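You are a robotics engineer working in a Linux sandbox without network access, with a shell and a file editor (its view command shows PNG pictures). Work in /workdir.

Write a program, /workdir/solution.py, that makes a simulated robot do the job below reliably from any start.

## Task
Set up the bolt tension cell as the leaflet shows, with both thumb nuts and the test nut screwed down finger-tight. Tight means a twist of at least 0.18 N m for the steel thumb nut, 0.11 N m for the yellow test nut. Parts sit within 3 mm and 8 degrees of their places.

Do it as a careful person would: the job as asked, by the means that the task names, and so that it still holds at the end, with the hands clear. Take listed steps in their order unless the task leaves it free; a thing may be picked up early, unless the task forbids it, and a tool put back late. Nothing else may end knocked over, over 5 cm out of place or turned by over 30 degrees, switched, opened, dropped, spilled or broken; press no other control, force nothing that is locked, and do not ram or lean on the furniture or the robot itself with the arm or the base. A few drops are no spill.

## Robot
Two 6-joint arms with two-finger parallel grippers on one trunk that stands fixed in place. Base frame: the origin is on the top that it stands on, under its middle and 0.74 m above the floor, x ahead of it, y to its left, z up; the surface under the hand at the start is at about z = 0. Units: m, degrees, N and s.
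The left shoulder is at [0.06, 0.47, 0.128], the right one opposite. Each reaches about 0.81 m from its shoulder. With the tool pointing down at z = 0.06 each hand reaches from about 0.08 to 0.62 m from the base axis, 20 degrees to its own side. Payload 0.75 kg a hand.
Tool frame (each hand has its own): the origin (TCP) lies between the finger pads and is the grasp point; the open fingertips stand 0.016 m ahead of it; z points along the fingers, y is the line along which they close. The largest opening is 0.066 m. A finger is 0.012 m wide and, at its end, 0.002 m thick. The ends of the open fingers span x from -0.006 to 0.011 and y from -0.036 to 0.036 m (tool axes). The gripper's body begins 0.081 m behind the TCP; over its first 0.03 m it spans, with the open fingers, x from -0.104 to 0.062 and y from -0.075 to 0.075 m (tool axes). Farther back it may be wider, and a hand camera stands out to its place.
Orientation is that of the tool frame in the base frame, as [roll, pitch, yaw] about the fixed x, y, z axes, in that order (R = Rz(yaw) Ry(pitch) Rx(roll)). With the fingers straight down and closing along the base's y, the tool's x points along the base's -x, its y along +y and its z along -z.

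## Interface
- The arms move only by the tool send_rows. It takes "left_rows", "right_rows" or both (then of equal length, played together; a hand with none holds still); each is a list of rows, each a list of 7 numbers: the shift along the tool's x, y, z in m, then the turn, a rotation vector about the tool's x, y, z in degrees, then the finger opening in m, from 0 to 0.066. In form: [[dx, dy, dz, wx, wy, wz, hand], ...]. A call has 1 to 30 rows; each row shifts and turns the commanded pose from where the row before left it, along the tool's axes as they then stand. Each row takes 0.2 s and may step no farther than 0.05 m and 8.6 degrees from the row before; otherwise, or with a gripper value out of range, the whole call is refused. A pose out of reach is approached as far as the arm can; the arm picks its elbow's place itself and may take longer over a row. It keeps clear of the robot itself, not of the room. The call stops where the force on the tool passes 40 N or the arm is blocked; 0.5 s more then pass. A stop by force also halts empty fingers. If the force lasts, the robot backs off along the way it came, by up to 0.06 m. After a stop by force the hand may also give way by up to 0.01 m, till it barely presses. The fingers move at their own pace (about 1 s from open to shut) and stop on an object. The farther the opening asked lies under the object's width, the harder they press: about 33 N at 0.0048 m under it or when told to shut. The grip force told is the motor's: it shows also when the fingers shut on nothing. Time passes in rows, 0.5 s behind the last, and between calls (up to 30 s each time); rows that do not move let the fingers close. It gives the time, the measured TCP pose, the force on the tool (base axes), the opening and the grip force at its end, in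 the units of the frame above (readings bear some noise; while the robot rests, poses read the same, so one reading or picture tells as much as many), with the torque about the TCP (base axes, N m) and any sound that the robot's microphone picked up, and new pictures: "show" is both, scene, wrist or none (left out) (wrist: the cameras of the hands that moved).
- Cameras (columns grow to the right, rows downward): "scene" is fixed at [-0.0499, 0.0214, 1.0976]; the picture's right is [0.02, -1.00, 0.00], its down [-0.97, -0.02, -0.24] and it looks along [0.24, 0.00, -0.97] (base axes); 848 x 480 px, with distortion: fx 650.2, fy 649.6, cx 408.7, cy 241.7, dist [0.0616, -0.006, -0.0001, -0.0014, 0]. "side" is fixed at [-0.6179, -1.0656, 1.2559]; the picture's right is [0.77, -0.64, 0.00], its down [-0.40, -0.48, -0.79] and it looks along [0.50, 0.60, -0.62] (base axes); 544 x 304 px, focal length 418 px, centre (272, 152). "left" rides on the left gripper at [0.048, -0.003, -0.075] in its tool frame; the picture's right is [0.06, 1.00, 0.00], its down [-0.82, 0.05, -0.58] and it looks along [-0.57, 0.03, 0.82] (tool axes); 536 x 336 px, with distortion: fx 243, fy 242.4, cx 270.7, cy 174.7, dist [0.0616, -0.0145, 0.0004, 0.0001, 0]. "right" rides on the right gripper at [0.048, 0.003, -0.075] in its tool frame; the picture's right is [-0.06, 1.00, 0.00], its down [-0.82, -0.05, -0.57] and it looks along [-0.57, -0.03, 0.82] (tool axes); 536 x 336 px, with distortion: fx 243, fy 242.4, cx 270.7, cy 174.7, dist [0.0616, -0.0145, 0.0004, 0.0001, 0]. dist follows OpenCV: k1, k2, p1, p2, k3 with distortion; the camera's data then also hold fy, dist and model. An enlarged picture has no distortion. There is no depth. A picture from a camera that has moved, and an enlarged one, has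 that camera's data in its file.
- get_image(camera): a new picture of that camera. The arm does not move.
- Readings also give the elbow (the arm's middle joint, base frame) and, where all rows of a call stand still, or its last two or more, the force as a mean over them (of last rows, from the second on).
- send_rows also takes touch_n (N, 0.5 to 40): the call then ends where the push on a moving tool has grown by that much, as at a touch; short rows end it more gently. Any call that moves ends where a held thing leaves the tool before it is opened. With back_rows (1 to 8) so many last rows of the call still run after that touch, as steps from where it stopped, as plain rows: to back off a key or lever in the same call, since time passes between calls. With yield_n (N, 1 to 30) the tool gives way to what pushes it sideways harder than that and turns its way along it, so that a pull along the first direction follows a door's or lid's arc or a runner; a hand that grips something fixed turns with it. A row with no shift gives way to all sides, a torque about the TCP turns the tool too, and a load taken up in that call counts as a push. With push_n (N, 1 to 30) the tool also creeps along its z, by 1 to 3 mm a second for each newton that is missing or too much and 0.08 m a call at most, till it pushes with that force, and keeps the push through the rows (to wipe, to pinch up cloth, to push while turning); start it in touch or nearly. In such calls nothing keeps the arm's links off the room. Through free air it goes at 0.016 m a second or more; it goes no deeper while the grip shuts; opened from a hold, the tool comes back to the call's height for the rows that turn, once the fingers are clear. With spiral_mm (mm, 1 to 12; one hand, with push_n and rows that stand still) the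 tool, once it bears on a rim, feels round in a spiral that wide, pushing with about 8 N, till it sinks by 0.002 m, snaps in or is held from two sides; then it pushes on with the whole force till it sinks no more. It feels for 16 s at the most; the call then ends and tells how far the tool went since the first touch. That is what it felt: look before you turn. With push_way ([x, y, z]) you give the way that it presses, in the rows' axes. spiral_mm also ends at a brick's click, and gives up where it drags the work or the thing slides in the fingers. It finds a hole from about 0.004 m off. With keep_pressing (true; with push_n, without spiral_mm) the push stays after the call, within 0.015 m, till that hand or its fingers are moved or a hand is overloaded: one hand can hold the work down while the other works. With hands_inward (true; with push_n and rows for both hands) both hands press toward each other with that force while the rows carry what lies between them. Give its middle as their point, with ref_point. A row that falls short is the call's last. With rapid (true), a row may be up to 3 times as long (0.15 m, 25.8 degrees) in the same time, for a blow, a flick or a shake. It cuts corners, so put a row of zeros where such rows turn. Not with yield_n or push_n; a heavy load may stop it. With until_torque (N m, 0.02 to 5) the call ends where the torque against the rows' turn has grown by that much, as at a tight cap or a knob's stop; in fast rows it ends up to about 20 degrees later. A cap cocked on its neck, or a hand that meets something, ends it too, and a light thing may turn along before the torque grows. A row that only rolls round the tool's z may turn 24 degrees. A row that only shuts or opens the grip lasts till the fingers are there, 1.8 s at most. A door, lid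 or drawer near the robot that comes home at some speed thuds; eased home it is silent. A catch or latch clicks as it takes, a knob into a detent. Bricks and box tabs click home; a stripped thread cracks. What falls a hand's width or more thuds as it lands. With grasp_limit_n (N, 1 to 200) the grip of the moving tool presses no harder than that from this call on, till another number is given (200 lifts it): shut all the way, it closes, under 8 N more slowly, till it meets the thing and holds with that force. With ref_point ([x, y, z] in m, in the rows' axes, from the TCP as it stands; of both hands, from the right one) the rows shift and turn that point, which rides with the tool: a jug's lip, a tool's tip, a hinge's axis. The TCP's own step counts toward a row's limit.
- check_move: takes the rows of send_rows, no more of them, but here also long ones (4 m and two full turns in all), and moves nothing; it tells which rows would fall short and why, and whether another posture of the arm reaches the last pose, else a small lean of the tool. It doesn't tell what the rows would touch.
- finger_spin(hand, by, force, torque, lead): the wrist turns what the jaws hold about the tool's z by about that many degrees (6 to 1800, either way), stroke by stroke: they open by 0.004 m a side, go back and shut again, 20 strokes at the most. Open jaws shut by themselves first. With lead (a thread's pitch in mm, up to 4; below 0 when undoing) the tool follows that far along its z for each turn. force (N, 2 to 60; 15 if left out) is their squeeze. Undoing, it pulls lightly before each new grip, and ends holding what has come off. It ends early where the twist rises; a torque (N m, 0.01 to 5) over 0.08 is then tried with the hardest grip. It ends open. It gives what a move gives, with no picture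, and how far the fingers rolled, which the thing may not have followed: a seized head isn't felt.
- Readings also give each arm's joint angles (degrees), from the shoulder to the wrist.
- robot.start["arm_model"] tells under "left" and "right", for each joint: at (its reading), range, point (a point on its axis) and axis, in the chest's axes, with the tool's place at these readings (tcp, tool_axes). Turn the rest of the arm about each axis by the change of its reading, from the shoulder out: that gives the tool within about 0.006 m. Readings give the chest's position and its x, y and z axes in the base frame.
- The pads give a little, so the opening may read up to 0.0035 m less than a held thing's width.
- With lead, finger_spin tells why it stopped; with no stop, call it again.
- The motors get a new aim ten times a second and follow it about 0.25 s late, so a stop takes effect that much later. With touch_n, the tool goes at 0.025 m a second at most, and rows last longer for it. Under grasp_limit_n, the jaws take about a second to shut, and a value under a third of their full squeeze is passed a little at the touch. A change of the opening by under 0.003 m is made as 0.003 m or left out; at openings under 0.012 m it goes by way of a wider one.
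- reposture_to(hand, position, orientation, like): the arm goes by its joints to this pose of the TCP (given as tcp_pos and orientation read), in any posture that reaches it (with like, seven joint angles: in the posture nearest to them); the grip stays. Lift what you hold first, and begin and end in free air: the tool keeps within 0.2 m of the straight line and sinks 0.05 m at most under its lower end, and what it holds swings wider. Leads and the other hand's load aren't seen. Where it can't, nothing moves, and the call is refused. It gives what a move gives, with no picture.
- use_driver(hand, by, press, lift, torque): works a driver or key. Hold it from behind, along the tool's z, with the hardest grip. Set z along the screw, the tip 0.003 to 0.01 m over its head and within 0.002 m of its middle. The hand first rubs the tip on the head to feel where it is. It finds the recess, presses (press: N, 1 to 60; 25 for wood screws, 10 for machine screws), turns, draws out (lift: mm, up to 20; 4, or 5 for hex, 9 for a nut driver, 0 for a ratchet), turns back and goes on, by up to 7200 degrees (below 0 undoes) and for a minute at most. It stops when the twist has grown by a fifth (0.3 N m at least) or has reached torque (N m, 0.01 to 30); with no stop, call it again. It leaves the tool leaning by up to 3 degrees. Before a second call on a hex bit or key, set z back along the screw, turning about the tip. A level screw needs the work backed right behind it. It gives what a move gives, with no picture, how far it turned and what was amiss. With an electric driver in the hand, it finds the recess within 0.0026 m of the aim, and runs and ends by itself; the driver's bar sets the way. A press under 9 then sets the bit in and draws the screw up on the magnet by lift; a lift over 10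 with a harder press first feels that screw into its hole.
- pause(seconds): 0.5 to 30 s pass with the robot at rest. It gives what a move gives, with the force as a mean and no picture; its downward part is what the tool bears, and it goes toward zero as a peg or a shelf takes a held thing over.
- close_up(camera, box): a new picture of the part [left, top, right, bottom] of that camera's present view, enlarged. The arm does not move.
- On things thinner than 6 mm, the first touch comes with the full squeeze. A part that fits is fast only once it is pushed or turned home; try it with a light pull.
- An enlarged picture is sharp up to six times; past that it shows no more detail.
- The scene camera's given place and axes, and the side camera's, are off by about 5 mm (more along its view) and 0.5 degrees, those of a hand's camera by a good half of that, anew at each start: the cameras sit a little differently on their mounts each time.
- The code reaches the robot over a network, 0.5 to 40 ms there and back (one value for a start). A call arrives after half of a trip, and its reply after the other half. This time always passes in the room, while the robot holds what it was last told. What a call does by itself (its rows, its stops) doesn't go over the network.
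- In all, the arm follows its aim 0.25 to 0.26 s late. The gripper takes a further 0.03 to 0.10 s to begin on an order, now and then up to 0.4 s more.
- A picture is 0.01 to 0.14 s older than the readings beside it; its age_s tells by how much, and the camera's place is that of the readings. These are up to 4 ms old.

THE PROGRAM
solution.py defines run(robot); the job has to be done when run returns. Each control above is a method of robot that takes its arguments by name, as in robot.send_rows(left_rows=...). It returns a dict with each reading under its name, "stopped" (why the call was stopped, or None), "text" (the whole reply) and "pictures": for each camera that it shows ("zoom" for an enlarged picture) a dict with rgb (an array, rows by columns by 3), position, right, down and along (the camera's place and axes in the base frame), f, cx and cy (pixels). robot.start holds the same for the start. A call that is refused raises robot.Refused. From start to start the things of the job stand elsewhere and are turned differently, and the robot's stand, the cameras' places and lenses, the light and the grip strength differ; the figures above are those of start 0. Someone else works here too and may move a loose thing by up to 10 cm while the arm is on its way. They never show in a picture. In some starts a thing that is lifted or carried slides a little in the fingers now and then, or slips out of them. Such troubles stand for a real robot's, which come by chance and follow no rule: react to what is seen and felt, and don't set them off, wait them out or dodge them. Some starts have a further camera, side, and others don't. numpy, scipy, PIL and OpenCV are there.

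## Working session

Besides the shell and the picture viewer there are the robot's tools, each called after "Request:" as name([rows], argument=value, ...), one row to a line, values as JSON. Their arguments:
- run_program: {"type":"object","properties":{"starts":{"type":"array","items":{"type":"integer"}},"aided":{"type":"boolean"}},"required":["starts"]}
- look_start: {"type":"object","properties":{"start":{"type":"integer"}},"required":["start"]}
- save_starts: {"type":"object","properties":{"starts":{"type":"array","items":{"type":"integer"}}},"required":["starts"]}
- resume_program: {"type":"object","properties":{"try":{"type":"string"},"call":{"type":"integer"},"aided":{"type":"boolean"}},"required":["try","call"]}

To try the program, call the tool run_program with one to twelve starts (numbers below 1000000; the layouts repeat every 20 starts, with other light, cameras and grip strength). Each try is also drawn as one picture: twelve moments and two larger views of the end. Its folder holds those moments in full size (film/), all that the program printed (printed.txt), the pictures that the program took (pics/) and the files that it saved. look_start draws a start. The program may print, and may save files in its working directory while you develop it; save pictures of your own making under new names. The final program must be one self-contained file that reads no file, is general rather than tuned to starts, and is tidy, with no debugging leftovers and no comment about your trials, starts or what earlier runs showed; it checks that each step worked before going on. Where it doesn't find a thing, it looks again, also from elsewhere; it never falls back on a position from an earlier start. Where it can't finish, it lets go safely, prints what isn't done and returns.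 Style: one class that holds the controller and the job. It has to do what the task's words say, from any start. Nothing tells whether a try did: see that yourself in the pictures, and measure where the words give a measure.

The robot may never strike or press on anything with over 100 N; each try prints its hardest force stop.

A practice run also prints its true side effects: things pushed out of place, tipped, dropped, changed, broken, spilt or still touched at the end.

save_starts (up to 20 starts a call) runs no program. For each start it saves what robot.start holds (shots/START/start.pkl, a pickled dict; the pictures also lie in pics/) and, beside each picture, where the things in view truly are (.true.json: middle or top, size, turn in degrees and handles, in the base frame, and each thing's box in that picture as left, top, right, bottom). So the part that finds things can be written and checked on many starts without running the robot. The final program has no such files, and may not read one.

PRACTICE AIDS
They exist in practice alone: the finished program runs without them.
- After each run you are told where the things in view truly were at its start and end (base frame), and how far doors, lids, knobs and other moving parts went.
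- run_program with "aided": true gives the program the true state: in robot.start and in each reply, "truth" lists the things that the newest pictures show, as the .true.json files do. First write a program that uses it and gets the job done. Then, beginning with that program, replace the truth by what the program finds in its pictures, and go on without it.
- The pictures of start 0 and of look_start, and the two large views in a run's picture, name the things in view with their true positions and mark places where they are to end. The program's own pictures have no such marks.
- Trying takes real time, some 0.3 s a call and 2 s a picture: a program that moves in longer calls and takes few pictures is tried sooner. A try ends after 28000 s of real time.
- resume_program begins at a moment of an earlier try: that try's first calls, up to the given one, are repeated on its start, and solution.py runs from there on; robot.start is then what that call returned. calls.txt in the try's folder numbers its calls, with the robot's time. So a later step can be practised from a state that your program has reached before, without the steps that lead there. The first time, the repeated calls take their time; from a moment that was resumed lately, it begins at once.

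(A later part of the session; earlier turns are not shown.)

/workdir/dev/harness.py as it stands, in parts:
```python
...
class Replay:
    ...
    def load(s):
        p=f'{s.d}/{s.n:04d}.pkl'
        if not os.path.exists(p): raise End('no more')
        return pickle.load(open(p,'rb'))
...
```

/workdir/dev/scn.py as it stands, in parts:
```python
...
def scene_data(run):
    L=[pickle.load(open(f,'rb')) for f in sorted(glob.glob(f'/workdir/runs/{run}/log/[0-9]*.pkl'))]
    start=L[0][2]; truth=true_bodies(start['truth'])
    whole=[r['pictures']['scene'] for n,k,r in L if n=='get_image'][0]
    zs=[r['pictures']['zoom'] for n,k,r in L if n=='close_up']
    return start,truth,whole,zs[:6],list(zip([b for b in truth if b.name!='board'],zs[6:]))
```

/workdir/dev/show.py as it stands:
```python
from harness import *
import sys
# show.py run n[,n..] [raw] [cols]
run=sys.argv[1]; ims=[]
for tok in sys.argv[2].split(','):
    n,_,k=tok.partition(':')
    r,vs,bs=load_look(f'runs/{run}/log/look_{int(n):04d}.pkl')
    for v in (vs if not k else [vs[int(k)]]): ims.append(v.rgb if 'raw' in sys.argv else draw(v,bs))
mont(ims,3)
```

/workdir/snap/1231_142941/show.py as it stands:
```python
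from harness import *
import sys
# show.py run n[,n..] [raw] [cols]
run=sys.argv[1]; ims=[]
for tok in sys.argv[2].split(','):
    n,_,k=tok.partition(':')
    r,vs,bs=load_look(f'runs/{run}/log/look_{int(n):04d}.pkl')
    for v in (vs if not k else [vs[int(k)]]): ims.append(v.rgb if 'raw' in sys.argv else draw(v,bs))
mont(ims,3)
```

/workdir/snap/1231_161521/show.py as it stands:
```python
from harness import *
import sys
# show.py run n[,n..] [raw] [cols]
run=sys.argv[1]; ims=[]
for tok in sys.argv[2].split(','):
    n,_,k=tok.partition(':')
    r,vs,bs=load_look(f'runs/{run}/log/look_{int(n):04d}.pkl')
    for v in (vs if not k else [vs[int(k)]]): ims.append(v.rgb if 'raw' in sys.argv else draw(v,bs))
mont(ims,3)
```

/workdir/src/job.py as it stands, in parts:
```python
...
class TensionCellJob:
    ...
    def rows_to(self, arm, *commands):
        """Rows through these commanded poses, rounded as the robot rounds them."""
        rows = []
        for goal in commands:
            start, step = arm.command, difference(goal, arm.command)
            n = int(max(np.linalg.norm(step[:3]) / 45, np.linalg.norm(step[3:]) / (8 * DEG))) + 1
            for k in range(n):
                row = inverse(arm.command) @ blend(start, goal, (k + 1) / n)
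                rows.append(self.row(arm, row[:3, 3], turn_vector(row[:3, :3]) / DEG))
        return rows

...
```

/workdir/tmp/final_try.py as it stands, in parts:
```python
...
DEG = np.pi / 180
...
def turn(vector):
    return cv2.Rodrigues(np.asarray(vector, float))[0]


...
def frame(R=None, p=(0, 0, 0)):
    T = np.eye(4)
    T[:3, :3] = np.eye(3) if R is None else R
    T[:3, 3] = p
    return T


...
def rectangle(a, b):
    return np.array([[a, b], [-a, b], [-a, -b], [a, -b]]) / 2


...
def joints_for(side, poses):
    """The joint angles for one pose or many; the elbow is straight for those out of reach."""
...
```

```bash
cd /workdir; cat > tmp/t36.py <<'E'
from harness import *
np.set_printoptions(precision=2,suppress=True,linewidth=220)
def show(run,lo,hi,side):
    cmd=None; q0=None
    for n in range(1,hi+1):
        nm,k,r=pickle.load(open(f'runs/{run}/log/{n:04d}.pkl','rb'))
        if nm=='reposture_to' and k['hand']==side:
            cmd=frame(Rotation.from_euler('xyz',k['orientation'],degrees=True).as_matrix(),1000*np.array(k['position']))
        if nm=='send_rows' and side+'_rows' in k:
            for row in k[side+'_rows']: cmd=cmd@frame(turn(np.array(row[3:6])*DEG),1000*np.array(row[:3]))
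            T=frame(Rotation.from_euler('xyz',r[side+'_orientation'],degrees=True).as_matrix(),1000*np.array(r[side+'_tcp_pos']))
            q=joints_for(side,T)/DEG; qc=joints_for(side,cmd)/DEG
            if n>=lo: print(n,'q',q,'dq',q-q0,'cmd-q',qc-q,'dcmd',qc-qc0,r[side+'_contact_force'])
            q0,qc0=q,qc
show('028_start178',512,541,'left'); print(); show('028_start174',391,399,'right')
E
./py tmp/t36.py; grep -E "^\[5(3[5-9]|4[0-9])\]" runs/028_start178/say.txt | cut -c1-150; ./py dev/show.py 028_start178 517:0,523:0,529:1
```

```text
512 q [-63.22  35.31  49.56  -3.54  82.41  -7.68] dq [-42.77  44.94 -84.74   2.65  39.06  -9.1 ] cmd-q [-0.33 -0.5  -0.31  0.03 -0.26  0.12] dcmd [-42.76  46.43 -84.58   2.35  38.93  -8.4 ] [-3.8, 6.5, -3.9]
515 q [-63.05  35.07  53.64  -3.56  78.29  -7.35] dq [ 0.18 -0.24  4.08 -0.02 -4.12  0.34] cmd-q [-0.26 -2.94  0.05  0.11 -0.21 -0.09] dcmd [ 0.25 -2.69  4.45  0.06 -4.07  0.13] [3.2, -7.8, 0.9]
518 q [-62.72  34.91  53.88  -4.3   78.93  -5.18] dq [ 0.32 -0.16  0.24 -0.74  0.63  2.16] cmd-q [-0.31 -1.47 -0.61 -0.02  0.04  0.25] dcmd [ 0.27  1.32 -0.43 -0.87  0.89  2.5 ] [-1.5, 1.4, -1.9]
519 q [-62.57  35.06  53.71  -5.13  78.39  -1.98] dq [ 0.15  0.15 -0.17 -0.83 -0.53  3.21] cmd-q [-0.14 -0.42 -0.18 -0.05 -0.19  0.08] dcmd [ 0.32  1.2   0.26 -0.87 -0.77  3.04] [-0.4, -1.2, 1.0]
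520 q [-62.18  35.    53.77  -5.51  78.46  -3.88] dq [ 0.39 -0.06  0.07 -0.38  0.07 -1.91] cmd-q [-0.38 -1.58 -0.4   0.15 -0.11 -0.62] dcmd [ 0.16 -1.23 -0.15 -0.17  0.16 -2.61] [-0.1, 1.8, -1.3]
521 q [-61.91  35.02  54.25  -6.31  78.54   1.64] dq [ 0.27  0.02  0.48 -0.8   0.08  5.52] cmd-q [-0.26 -1.65 -0.11 -0.24 -0.1   0.21] dcmd [ 0.39 -0.06  0.76 -1.2   0.09  6.35] [-0.1, 1.3, -1.7]
524 q [-61.62  34.93  54.01  -7.16  78.26   4.98] dq [ 0.3  -0.09 -0.24 -0.85 -0.28  3.34] cmd-q [-0.28 -2.88 -0.18 -0.2  -0.43  0.4 ] dcmd [ 0.27 -1.32 -0.3  -0.81 -0.61  3.52] [1.0, 0.5, -3.2]
525 q [-61.44  35.2   53.85  -7.99  78.44   6.97] dq [ 0.18  0.27 -0.15 -0.83  0.17  2.  ] cmd-q [-0.16 -0.57 -0.26 -0.11 -0.25  0.32] dcmd [ 0.3   2.59 -0.23 -0.74  0.36  1.92] [-3.6, 5.5, -2.9]
526 q [-61.17  35.12  53.69  -8.72  78.62   9.23] dq [ 0.28 -0.07 -0.16 -0.73  0.18  2.26] cmd-q [-0.26 -1.6  -0.26  0.14 -0.24  0.35] dcmd [ 0.18 -1.11 -0.17 -0.48  0.19  2.29] [1.0, -2.1, -0.9]
527 q [-62.57  35.22  53.52  -4.35  77.71  -1.38] dq [ -1.4    0.09  -0.17   4.37  -0.91 -10.62] cmd-q [-0.64 -1.79 -0.2   0.61 -0.26 -0.81] dcmd [ -1.79  -0.09  -0.11   4.85  -0.92 -11.77] [0.6, -2.7, 0.0]
530 q [-62.42  35.16  53.54  -5.46  79.    -0.55] dq [ 0.14 -0.06  0.02 -1.11  1.28  0.83] cmd-q [-0.27 -1.62 -0.43  0.05 -0.09  0.31] dcmd [ 0.52  0.11 -0.21 -1.67  1.45  1.95] [-2.1, 3.3, -2.5]
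531 q [-62.18  35.16  53.45  -6.    78.95   1.08] dq [ 0.25 -0.   -0.09 -0.54 -0.05  1.63] cmd-q [-0.36 -1.68 -0.3   0.15 -0.58  0.13] dcmd [ 0.16 -0.06  0.04 -0.44 -0.55  1.45] [-1.9, 2.3, -1.9]
532 q [-62.06  35.46  53.2   -6.46  79.21   5.08] dq [ 0.11  0.3  -0.25 -0.47  0.26  4.  ] cmd-q [-0.22 -0.61 -0.13 -0.1  -0.45  0.41] dcmd [ 0.25  1.37 -0.08 -0.71  0.4   4.29] [-4.3, 6.2, -2.3]
533 q [-61.96  35.37  53.32  -6.94  79.2    9.  ] dq [ 0.1  -0.09  0.12 -0.48 -0.01  3.92] cmd-q [-0.21 -1.62 -0.51 -0.03 -0.16  0.35] dcmd [ 0.11 -1.11 -0.27 -0.41  0.27  3.85] [-2.3, 4.3, -2.7]
536 q [-61.8   35.35  53.28  -7.01  78.56   6.  ] dq [ 0.16 -0.02 -0.03 -0.07 -0.63 -3.  ] cmd-q [-0.26 -1.69 -0.37  0.24 -0.2  -0.44] dcmd [ 0.11 -0.08  0.11  0.2  -0.68 -3.78] [-0.1, 0.6, -2.0]
537 q [-61.66  35.36  53.3   -7.36  78.63   6.69] dq [ 0.14  0.02  0.02 -0.35  0.07  0.7 ] cmd-q [-0.23 -1.71 -0.44 -0.09  0.49  0.29] dcmd [ 0.17 -0.   -0.05 -0.67  0.76  1.42] [1.7, -3.4, -0.5]
538 q [-61.49  35.35  53.81  -7.88  78.84   8.04] dq [ 0.17 -0.02  0.51 -0.53  0.21  1.35] cmd-q [-0.26 -1.69 -0.88  0.04  0.39  0.16] dcmd [ 0.14 -0.    0.08 -0.41  0.1   1.22] [-1.1, 0.6, -2.8]
539 q [-61.34  35.31  53.33  -8.27  78.96   9.51] dq [ 0.15 -0.03 -0.48 -0.39  0.12  1.47] cmd-q [-0.23 -1.66 -0.68 -0.02 -0.08  0.1 ] dcmd [ 0.18 -0.   -0.29 -0.44 -0.35  1.42] [-2.8, 2.6, -2.8]
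540 q [-61.13  35.76  52.99  -8.12  79.13   9.47] dq [ 0.21  0.45 -0.34  0.15  0.17 -0.04] cmd-q [-0.29 -0.15 -0.01  0.01 -0.14 -0.07] dcmd [ 0.15  1.96  0.33  0.17  0.11 -0.21] [1.0, -0.2, 1.8]
541 q [-63.1   34.67  56.37  -3.77  75.84  -7.2 ] dq [ -1.97  -1.1    3.38   4.36  -3.29 -16.67] cmd-q [-0.45 -2.59  0.14  0.55 -0.3  -0.56] dcmd [ -2.13  -3.53   3.53   4.9   -3.45 -17.16] [3.5, -7.3, 1.5]

393 q [ 66.15   2.03 124.04   4.08  52.03   7.25] dq [ 0.31 -0.2   0.17 -0.76 -0.73  0.82] cmd-q [-0.29 -1.89 -0.51  0.5   0.01 -0.34] dcmd [ 0.53 -2.06  0.12 -0.79 -0.87  0.83] [1.8, 4.2, -1.1]
394 q [ 65.78   4.33 125.19   5.03  49.97   5.86] dq [-0.37  2.31  1.14  0.96 -2.05 -1.39] cmd-q [-0.35 -0.11 -0.72  0.45  0.09 -0.08] dcmd [-0.42  4.08  0.94  0.91 -1.97 -1.14] [-0.9, -1.6, 0.8]
395 q [ 65.91   3.9  125.32   4.62  48.56   6.67] dq [ 0.13 -0.43  0.13 -0.42 -1.41  0.81] cmd-q [-0.11 -1.85 -0.46  0.33  0.13 -0.13] dcmd [ 0.36 -2.18  0.39 -0.54 -1.37  0.75] [2.1, 3.2, -1.1]
396 q [ 66.15   3.91 125.69   4.22  48.28   7.65] dq [ 0.24  0.    0.37 -0.39 -0.28  0.98] cmd-q [-0.23 -0.96 -0.71  0.42  0.42  0.02] dcmd [ 0.13  0.9   0.13 -0.31  0.01  1.13] [1.7, 3.1, 0.2]
397 q [ 66.41   3.74 125.75   3.75  47.93   7.6 ] dq [ 0.26 -0.16  0.07 -0.48 -0.34 -0.04] cmd-q [-0.26 -2.04 -0.42  0.53  0.13 -0.14] dcmd [ 0.23 -1.24  0.36 -0.36 -0.64 -0.2 ] [1.8, 2.6, -0.5]
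398 q [ 66.67   3.52 126.1    3.53  47.66   9.  ] dq [ 0.26 -0.22  0.35 -0.22 -0.27  1.39] cmd-q [-0.26 -1.92 -0.68  0.3   0.45  0.  ] dcmd [ 0.26 -0.11  0.08 -0.46  0.06  1.54] [1.7, 2.7, -0.4]
399 q [ 66.06   3.22 126.32   4.97  47.63   6.12] dq [-0.61 -0.31  0.22  1.44 -0.03 -2.88] cmd-q [-0.71 -1.86 -0.56  0.87  0.2  -0.72] dcmd [-1.06 -0.24  0.33  2.01 -0.29 -3.6 ] [0.9, 4.1, -1.5]
[535]   held 0.76 [ 0.    0.   -0.02 -0.01 -0.06  0.  ]
[535]   look left 0.84 1779 [-0.33 -0.21 -0.03  0.14  0.01  0.02] [0.12 0.14 0.09 0.05 0.05 0.04]
[535]    creep [ 0.02 -1.3  -0.19 -0.37 -0.91 14.94] 1.56
[535]    creep [ 0.02 -1.3  -0.19 -0.37 -0.91 14.94] 1.56
[536]    creep [-2.08  0.61 -0.96  0.42 -1.07 11.8 ] 2.3
[537]    creep [-1.99  0.32 -0.7   0.49 -1.3  12.35] 2.18
[538]    creep [-0.4  -2.01  2.09  0.12 -1.91 13.51] 2.33
[539]    creep [-1.08 -0.69 -1.06  0.6  -1.76 14.84] 1.66
[540]   dipped [  4.07   1.36   2.03  -0.63   1.69 -14.59]
[542]   pressed [ 0.71  0.49  1.46 -0.35  0.04 -0.04] [3.6, -7.6, 0.7]
[543]   pressed [ 1.42 -0.92  9.08 -1.15 -0.62  0.2 ] [-0.2, -0.9, 15.8]
[544]   pushed [ 1.42 -0.92  9.08 -1.15 -0.62  0.2 ] [-1.4, 1.8, 12.9]
[545]   wiggled [ 1.26 -1.75  8.78 -1.23 -0.37 -0.64] [-0.3, -1.8, 15.2]
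[546]   pushed [ 1.36 -2.53  7.61 -1.57 -0.89  0.04] [-0.6, 0.2, 18.0]
[547]   wiggled [ 1.28 -2.94  6.37 -1.62 -0.8  -0.1 ] [-1.1, 0.0, 14.5]
```

View /workdir/tmp/a.png

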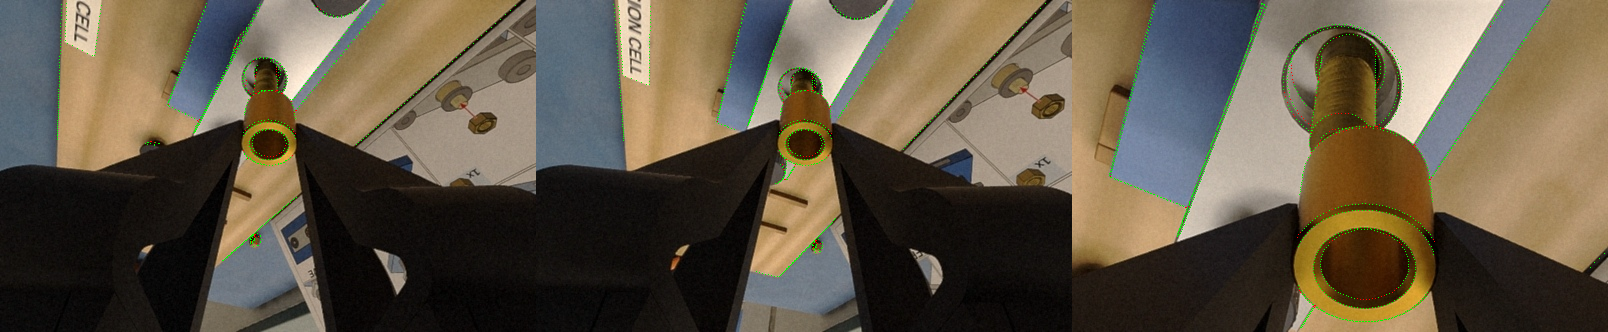

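```bash
cd /workdir; cat > tmp/t37.py <<'E'
from harness import *
import sys
def series(run,side):
    cmd=None; q0=None; out=[]; anchors=[]
    for f in sorted(glob.glob(f'runs/{run}/log/[0-9]*.pkl'))[1:]:
        n=int(f[-8:-4]); nm,k,r=pickle.load(open(f,'rb'))
        if nm=='reposture_to' and k['hand']==side:
            cmd=frame(Rotation.from_euler('xyz',k['orientation'],degrees=True).as_matrix(),1000*np.array(k['position'])); anchors.append(n)
        if nm=='send_rows' and side+'_rows' in k:
            for row in k[side+'_rows']: cmd=cmd@frame(turn(np.array(row[3:6])*DEG),1000*np.array(row[:3]))
            T=frame(Rotation.from_euler('xyz',r[side+'_orientation'],degrees=True).as_matrix(),1000*np.array(r[side+'_tcp_pos']))
            q=joints_for(side,T)/DEG; qc=joints_for(side,cmd)/DEG
            if q0 is not None and not r['stopped'] and 'commanded pose' not in r['text']: out.append([n,*(q-q0),*(qc-q)])
            q0=q
    return np.array(out),anchors
runs=sys.argv[1:]
W,H=400,130; im=np.full((H*len(runs)*2,W*4,3),255,np.uint8)
for i,run in enumerate(runs):
  for s,side in enumerate(('left','right')):
    d,an=series(run,side); y0=(2*i+s)*H
    for c,j in enumerate((0,2,3,4)):
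        x0=c*W; cv2.rectangle(im,(x0,y0),(x0+W,y0+H),(0,0,0)); cv2.line(im,(x0,y0+H//2),(x0+W,y0+H//2),(200,200,200))
        cv2.putText(im,f'{run[-3:]} {side} j{j+1} +-1.5',(x0+3,y0+12),0,.4,(0,0,0))
        for a in an: cv2.line(im,(x0+a//2,y0),(x0+a//2,y0+H),(0,200,0))
        for r in d:
            if abs(r[1+j])>.1 and abs(r[7+j])<1.5: cv2.circle(im,(x0+int(r[0]/2),int(y0+H/2-r[7+j]*H/3)),2,(0,0,255) if r[1+j]>0 else (255,0,0),-1)
cv2.imwrite('tmp/a.png',im)
E
./py tmp/t37.py 028_start178 028_start174 028_start171 028_start177
```

```text
(no output)
```

View /workdir/tmp/a.png

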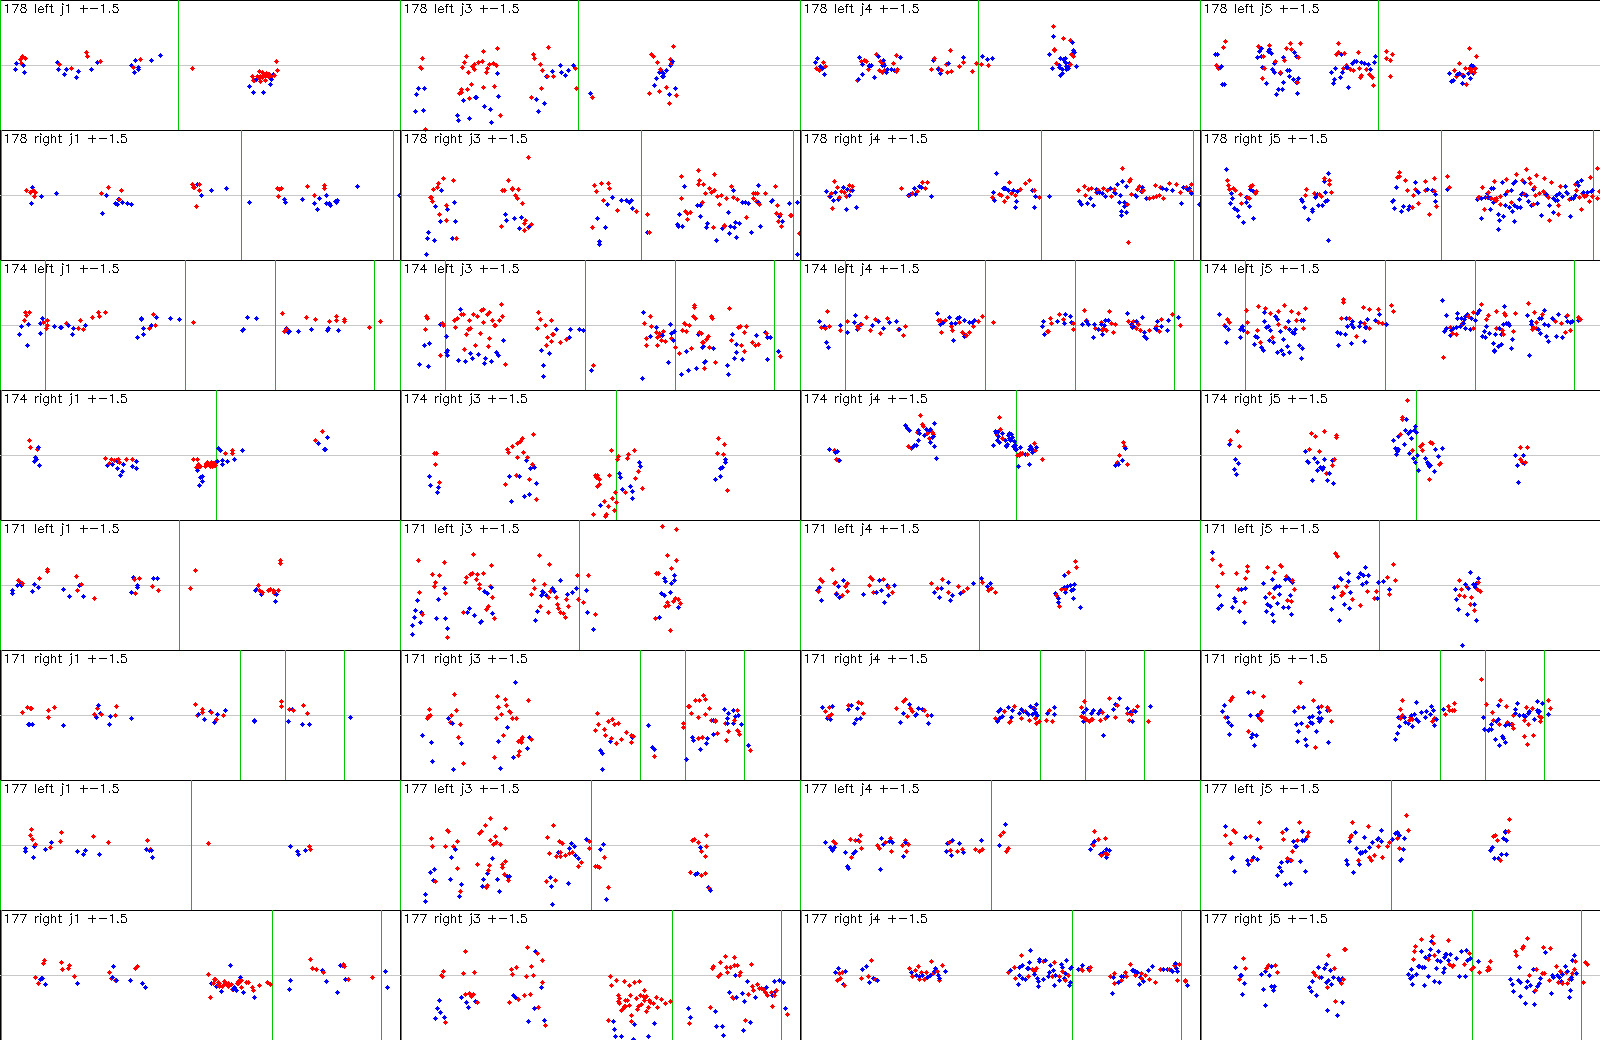

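```bash
cd /workdir && ls && ls runs | tail -15 && cmp solution.py final_027.py && echo same && diff -r src src_old6
```

```text
dev
final_022.py
final_027.py
pics
py
runs
shots
snap
solution.py
src
src_old1
src_old2
src_old3
src_old4
src_old5
src_old6
start0
tmp
027_start167
027_start168
027_start169
028_start168
028_start170
028_start171
028_start172
028_start173
028_start174
028_start175
028_start176
028_start177
028_start178
028_start179
028_start188
same
diff -r src/finder.py src_old6/finder.py
188,193d187
< def spun_like(kind, T, other):
<     """The pose turned about its z to be most like another, if the part is round and so shows no such turn."""
<     M = T[:3, :3].T @ other[:3, :3]
<     return T @ spin(Z, np.arctan2(M[1, 0] - M[0, 1], M[0, 0] + M[1, 1]) / DEG) if kind.step <= 15 else T
< 
< 
diff -r src/job.py src_old6/job.py
8c8
< HOVER = 5.5
---
> HOVER = 3.5
139,141c139,140
<         so each correction uses only those that are worth it. A hand that stays far off is blocked,
<         and is pushed no further. Returns the weighted miss in mm."""
<         weights, size = np.array([1, 1, height_share, 20, 20, yaw_lever]), np.inf
---
>         so each correction uses only those that are worth it. Returns the weighted miss in mm."""
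>         weights = np.array([1, 1, height_share, 20, 20, yaw_lever])
146,147c145
<             before, size = size, np.linalg.norm(miss)
<             if size < within or size > max(4, 0.8 * before) or attempt == tries:
---
>             if np.linalg.norm(miss) < within or attempt == tries:
158c156
<         return size
---
>         return np.linalg.norm(miss)
348,349c346
<         expected = part.T
<         views = self.look(arm, part, expected[:3, 3], across)
---
>         views = self.look(arm, part, part.T[:3, 3], across)
351c348
<         found = best_fit(views, part.shape, [part.T, expected, *guesses], part.free, others)
---
>         found = best_fit(views, part.shape, [part.T, *guesses], part.free, others)
366d362
<         part.T, part.prior = (spun_like(part.kind, T, expected) for T in (part.T, part.prior))
694c690
<         if np.linalg.norm(difference(part.T, planned)[3:]) > 14 * DEG:
---
>         if part.T[:3, 2] @ planned[:3, 2] < 0.97:
```

```bash
cd /workdir && cat src/head.txt && cat src/robot_model.py && cat dev/mk.sh && wc -l src/*
```

```text
"""Builds the bolt tension cell as its leaflet shows and screws its three nuts down finger-tight.

Things are found by fitting models of their edges to pictures. The same fits, in the hand cameras,
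teach where each soft arm really is. Every step is looked at afterwards; when one has gone wrong,
the hands are freed, the table is surveyed anew and the step is taken again. Lengths are in mm.
"""
from core import *

# ------------------------------------------------------------------ the arms

SHOULDERS = {'left': np.array([60.0, 470, 128]), 'right': np.array([60.0, -470, 128])}
JOINT_AXES = (Z, Y, Y, Z, Y, Z)
LINKS = np.array([[0, 0, 0], [59.5, 0, 300], [0, 0, 300], [0, 0, 0], [0, 0, 0], [0, 0, 200]])
JOINT_LOW = np.array([-170, -100, 24, -170, 12, -170]) * DEG
JOINT_HIGH = np.array([170, 66, 168, 170, 122, 170]) * DEG
DOWN = frame(np.diag([-1.0, 1, -1]))
WIDEST = 66.0

JOINT_SCATTER = 0.1 * DEG
JOINT_CHOICES = np.array(list(np.ndindex(*[2] * 6))[1:])

# Sizes of the terms of error_terms; the last six change from posture to posture.
ERROR_SIZES = np.r_[[2.0] * 6, [0.8] * 5, 0.6, 0.6, 2, 2, 10, 10, 5, [0.6] * 3, [0.25] * 3]
# How much they seem to change when the board has been pushed.
BOARD_PUSHED = np.r_[1.0, [0] * 14, 7, 7, [0] * 7]

# Corners of a finger's outline as the hand camera sees it; y counts outward from the pad.
FINGER = np.array([[12.3, 11.42, -6.47], [8.45, 0.06, 15.33], [-1.69, -0.13, 14.75], [-23.67, 6.1, -45.31]])
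FINGER_SHADOW = np.array([[14.8, 400, -20.7], [14.8, 18.8, -20.7], *FINGER[1:3], [-33, 8.6, -70], [-33, 400, -70]])

# Points over the gripper's rail, the bracket on its back, its camera and the wrist.
HAND_BODY = np.array([*product(np.linspace(-36, 36, 6), np.linspace(-75, 75, 11), (-81, -111)),
                      *product(np.linspace(-110, -50, 5), np.linspace(-29, 29, 5), (-83, -110, -138)),
                      *product((38, 52, 66), (-28, -14, 0, 14, 28), (-64, -88, -111)),
                      *product((-48, 0, 48), (-48, 0, 48), (-150, -195, -240))])

# The camera's mast, which leans back, and the arms' pedestals.
STAND = shape(solid(0, 115, (50, 0, 0)), solid(115, 200, (36, -16, 0)), solid(200, 500, (50, -65, 0)),
              *[solid(0, top, (r, x, y)) for x, y, _ in SHOULDERS.values() for r, top in ((105, 15), (66, 150))])


def chain(side, q):
    """The tool's pose at these joint angles, and a point on each joint's axis and its direction."""
    R, p = np.eye(3), SHOULDERS[side]
    points, axes = [], []
    for angle, axis, link in zip(q, JOINT_AXES, LINKS):
        points.append(p)
        axes.append(R @ axis)
        R = R @ turn(axis * angle)
        p = p + R @ link
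    return frame(R, p), points, axes


def joints_for(side, poses):
    """The joint angles for one pose or many; the elbow is straight for those out of reach."""
    poses = np.asarray(poses)
    wrist = poses[..., :3, 3] - poses[..., :3, 2] * LINKS[5, 2] - SHOULDERS[side]
    upper, fore, crank = np.linalg.norm(LINKS[1]), LINKS[2, 2], np.arctan2(LINKS[1, 0], LINKS[1, 2])
    bend = np.arccos(np.clip(((wrist ** 2).sum(-1) - upper ** 2 - fore ** 2) / (2 * upper * fore), -1, 1))
    swing = np.arctan2(wrist[..., 1], wrist[..., 0])
    lean = (np.arctan2(np.hypot(wrist[..., 0], wrist[..., 1]), wrist[..., 2])
            - np.arctan2(fore * np.sin(bend), upper + fore * np.cos(bend)))
    forearm = Rotation.from_euler('ZY', np.stack([swing, lean + bend], -1).reshape(-1, 2)).as_matrix()
    M = (forearm.transpose(0, 2, 1) @ poses[..., :3, :3].reshape(-1, 3, 3)).reshape(poses.shape[:-2] + (3, 3))
    return np.stack([swing, lean - crank, bend + crank, np.arctan2(M[..., 1, 2], M[..., 0, 2]),
                     np.arccos(np.clip(M[..., 2, 2], -1, 1)), np.arctan2(M[..., 2, 1], -M[..., 2, 0])], -1)


def joint_room(q):
    """Degrees left to the nearest joint limit."""
    return np.minimum(q - JOINT_LOW, JOINT_HIGH - q).min(-1) / DEG


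def joint_lag(side, q, load):
    """How far each joint's command has to lead it while it turns backward and forward, with a load in kg."""
    T, points, axes = chain(side, q)
    elbow, tool = (np.cross(p - points[1], -Z) @ axes[1] / 300 for p in (points[2], T[:3, 3]))
    backward = [-0.16, -0.89 - 1.24 * elbow - (0.51 + 0.95 * load) * tool, -0.78 - 0.4 * load, -0.2, -0.27, -0.22]
    forward = [0.18, 0.3 - 0.29 * elbow - (0.24 + 0.3 * load) * tool, 0.1, 0.2, 0.24, 0.22]
    return np.array([backward, forward]) * DEG


def error_terms(side, q):
    """Twists of the tool per unit of joint offset, sag, stand tilt, link length, stand shift and the rest."""
    T, points, axes = chain(side, q)
    tcp = T[:3, 3]

    def about(axis, point):
        return np.r_[np.cross(axis, tcp - point), axis] * DEG

    joints = [about(a, p) for a, p in zip(axes, points)]
    loads = ((1, points[2]), (1, points[3]), (2, points[3]), (3, tcp), (4, tcp))
    sags = [joints[j] * (np.cross(Z, load - points[j]) @ axes[j]) / 300 for j, load in loads]
    lengths = [np.r_[unit(points[j + 1] - points[j]), 0, 0, 0] for j in (1, 2)]
    return np.array([*joints, *sags, about(X, points[0]), about(Y, points[0]), *lengths,
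                     *np.eye(6)[:3], *np.eye(6)[:3], *(np.eye(6)[3:] * DEG)]).T


def both_fingers(points, opening):
    return [(np.asarray(points) + [0, opening / 2, 0]) * [1, side, 1] for side in (-1, 1)]


def hand_points(opening):
    """Points over the fingers and the rest of the hand, in the tool's frame."""
    finger = []
    for back in (0, 3, 6, 10, 15, 21, 28, 36, 45, 55, 66, 78, 90):
        xs = np.linspace(-2.5 - 0.37 * back, 9 + 0.18 * back, 3 + back // 12)
        ys = np.linspace(0.1 * max(back - 15, 0), 2 + 0.48 * back, 2 + back // 15)
        finger += [(x, y, 15.6 - back) for x in xs for y in ys]
    return np.vstack(both_fingers(finger, opening) + [HAND_BODY])


def blend(A, B, share):
    return nudge(difference(B, A) * share, A[:3, 3]) @ A


def between(side, A, B, share):
    """A pose on the straight line from A to B, turned as the joints would turn it."""
    q0, q1 = joints_for(side, [A, B])
    return frame(chain(side, q0 + share * (q1 - q0))[0][:3, :3], A[:3, 3] + share * (B - A)[:3, 3])


def within_reach(side, pose):
    """The pose, leant towards or away from the shoulder as little as the arm needs to get there."""
    axis = unit(np.cross(pose[:3, 3] - SHOULDERS[side], Z))
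    leans = sorted(range(-30, 31, 3), key=abs)
    leant = np.array([nudge(np.r_[0, 0, 0, axis * lean * DEG], pose[:3, 3]) @ pose for lean in leans])
    return leant[np.argmax(np.minimum(joint_room(joints_for(side, leant)), 3))]


def detours(poses, points, obstacles, way, margin):
    """How far points that ride with each pose of a path, and with its neighbours, have to go this way to be clear."""
    clouds = np.array([apply(pose, points) for pose in poses])
    sizes, close = np.zeros(len(poses)), np.arange(len(poses))
    while len(close) and sizes.max() < 220:
        moved = clouds[close] + sizes[close, None, None] * way
        close = close[np.min([gap(b, moved).min(1) for b in obstacles], 0) < margin]
        sizes[close] += 8
    return np.max([sizes, np.r_[sizes[1:], 0], np.r_[0, sizes[:-1]]], 0)


def arch(heights):
    """The lowest arch over these heights: the indices of its corners, and its own heights."""
    corners = [0]
    while corners[-1] < len(heights) - 1:
        k = corners[-1]
        slopes = (heights[k + 1:] - heights[k]) / np.arange(1, len(heights) - k)
        corners.append(len(heights) - 1 - int(np.argmax(slopes[::-1])))
    return set(corners), np.interp(range(len(heights)), corners, heights[corners])


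def raised(T, height):
    return shift(z=height) @ T


def tilt(T):
    return float(np.arccos(np.clip(T[2, 2], -1, 1)) / DEG)


def outside(outline, points):
    """How far points lie outside an outline, seen along z."""
    if isinstance(outline, tuple):
        return np.hypot(points[..., 0] - outline[1], points[..., 1] - outline[2]) - outline[0]
    normals = unit((np.roll(outline, -1, 0) - outline) @ [[0, -1], [1, 0]])
    return (points[..., :2] @ normals.T - (outline * normals).sum(1)).max(-1)


def gap(body, points):
    """The distance of each point from a body's solids, holes left aside; below zero inside."""
    local = apply(inverse(body.T), points)
    return np.min([np.maximum(outside(outer, local), np.maximum(z0 - local[..., 2], local[..., 2] - z1))
                   for z0, z1, outer, _ in body.shape.solids], 0)
#!/bin/bash
# mk.sh module : dev solution.py running a frozen copy of src+dev
d=/workdir/snap/$(date +%m%d_%H%M%S); mkdir -p $d; cp /workdir/src/*.py /workdir/dev/*.py $d
cat > /workdir/solution.py <<F
import sys,os
os.environ['OMP_NUM_THREADS']='1'
sys.path[:0]=['$d']
def run(robot):
    import harness,$1
    $1.main(harness.Logger(robot))
F
      0 src/__pycache__
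    384 src/core.py
    198 src/finder.py
      6 src/head.txt
   1010 src/job.py
    166 src/robot_model.py
    129 src/shapes.py
   1893 totalwc: src/__pycache__: Is a directory
```

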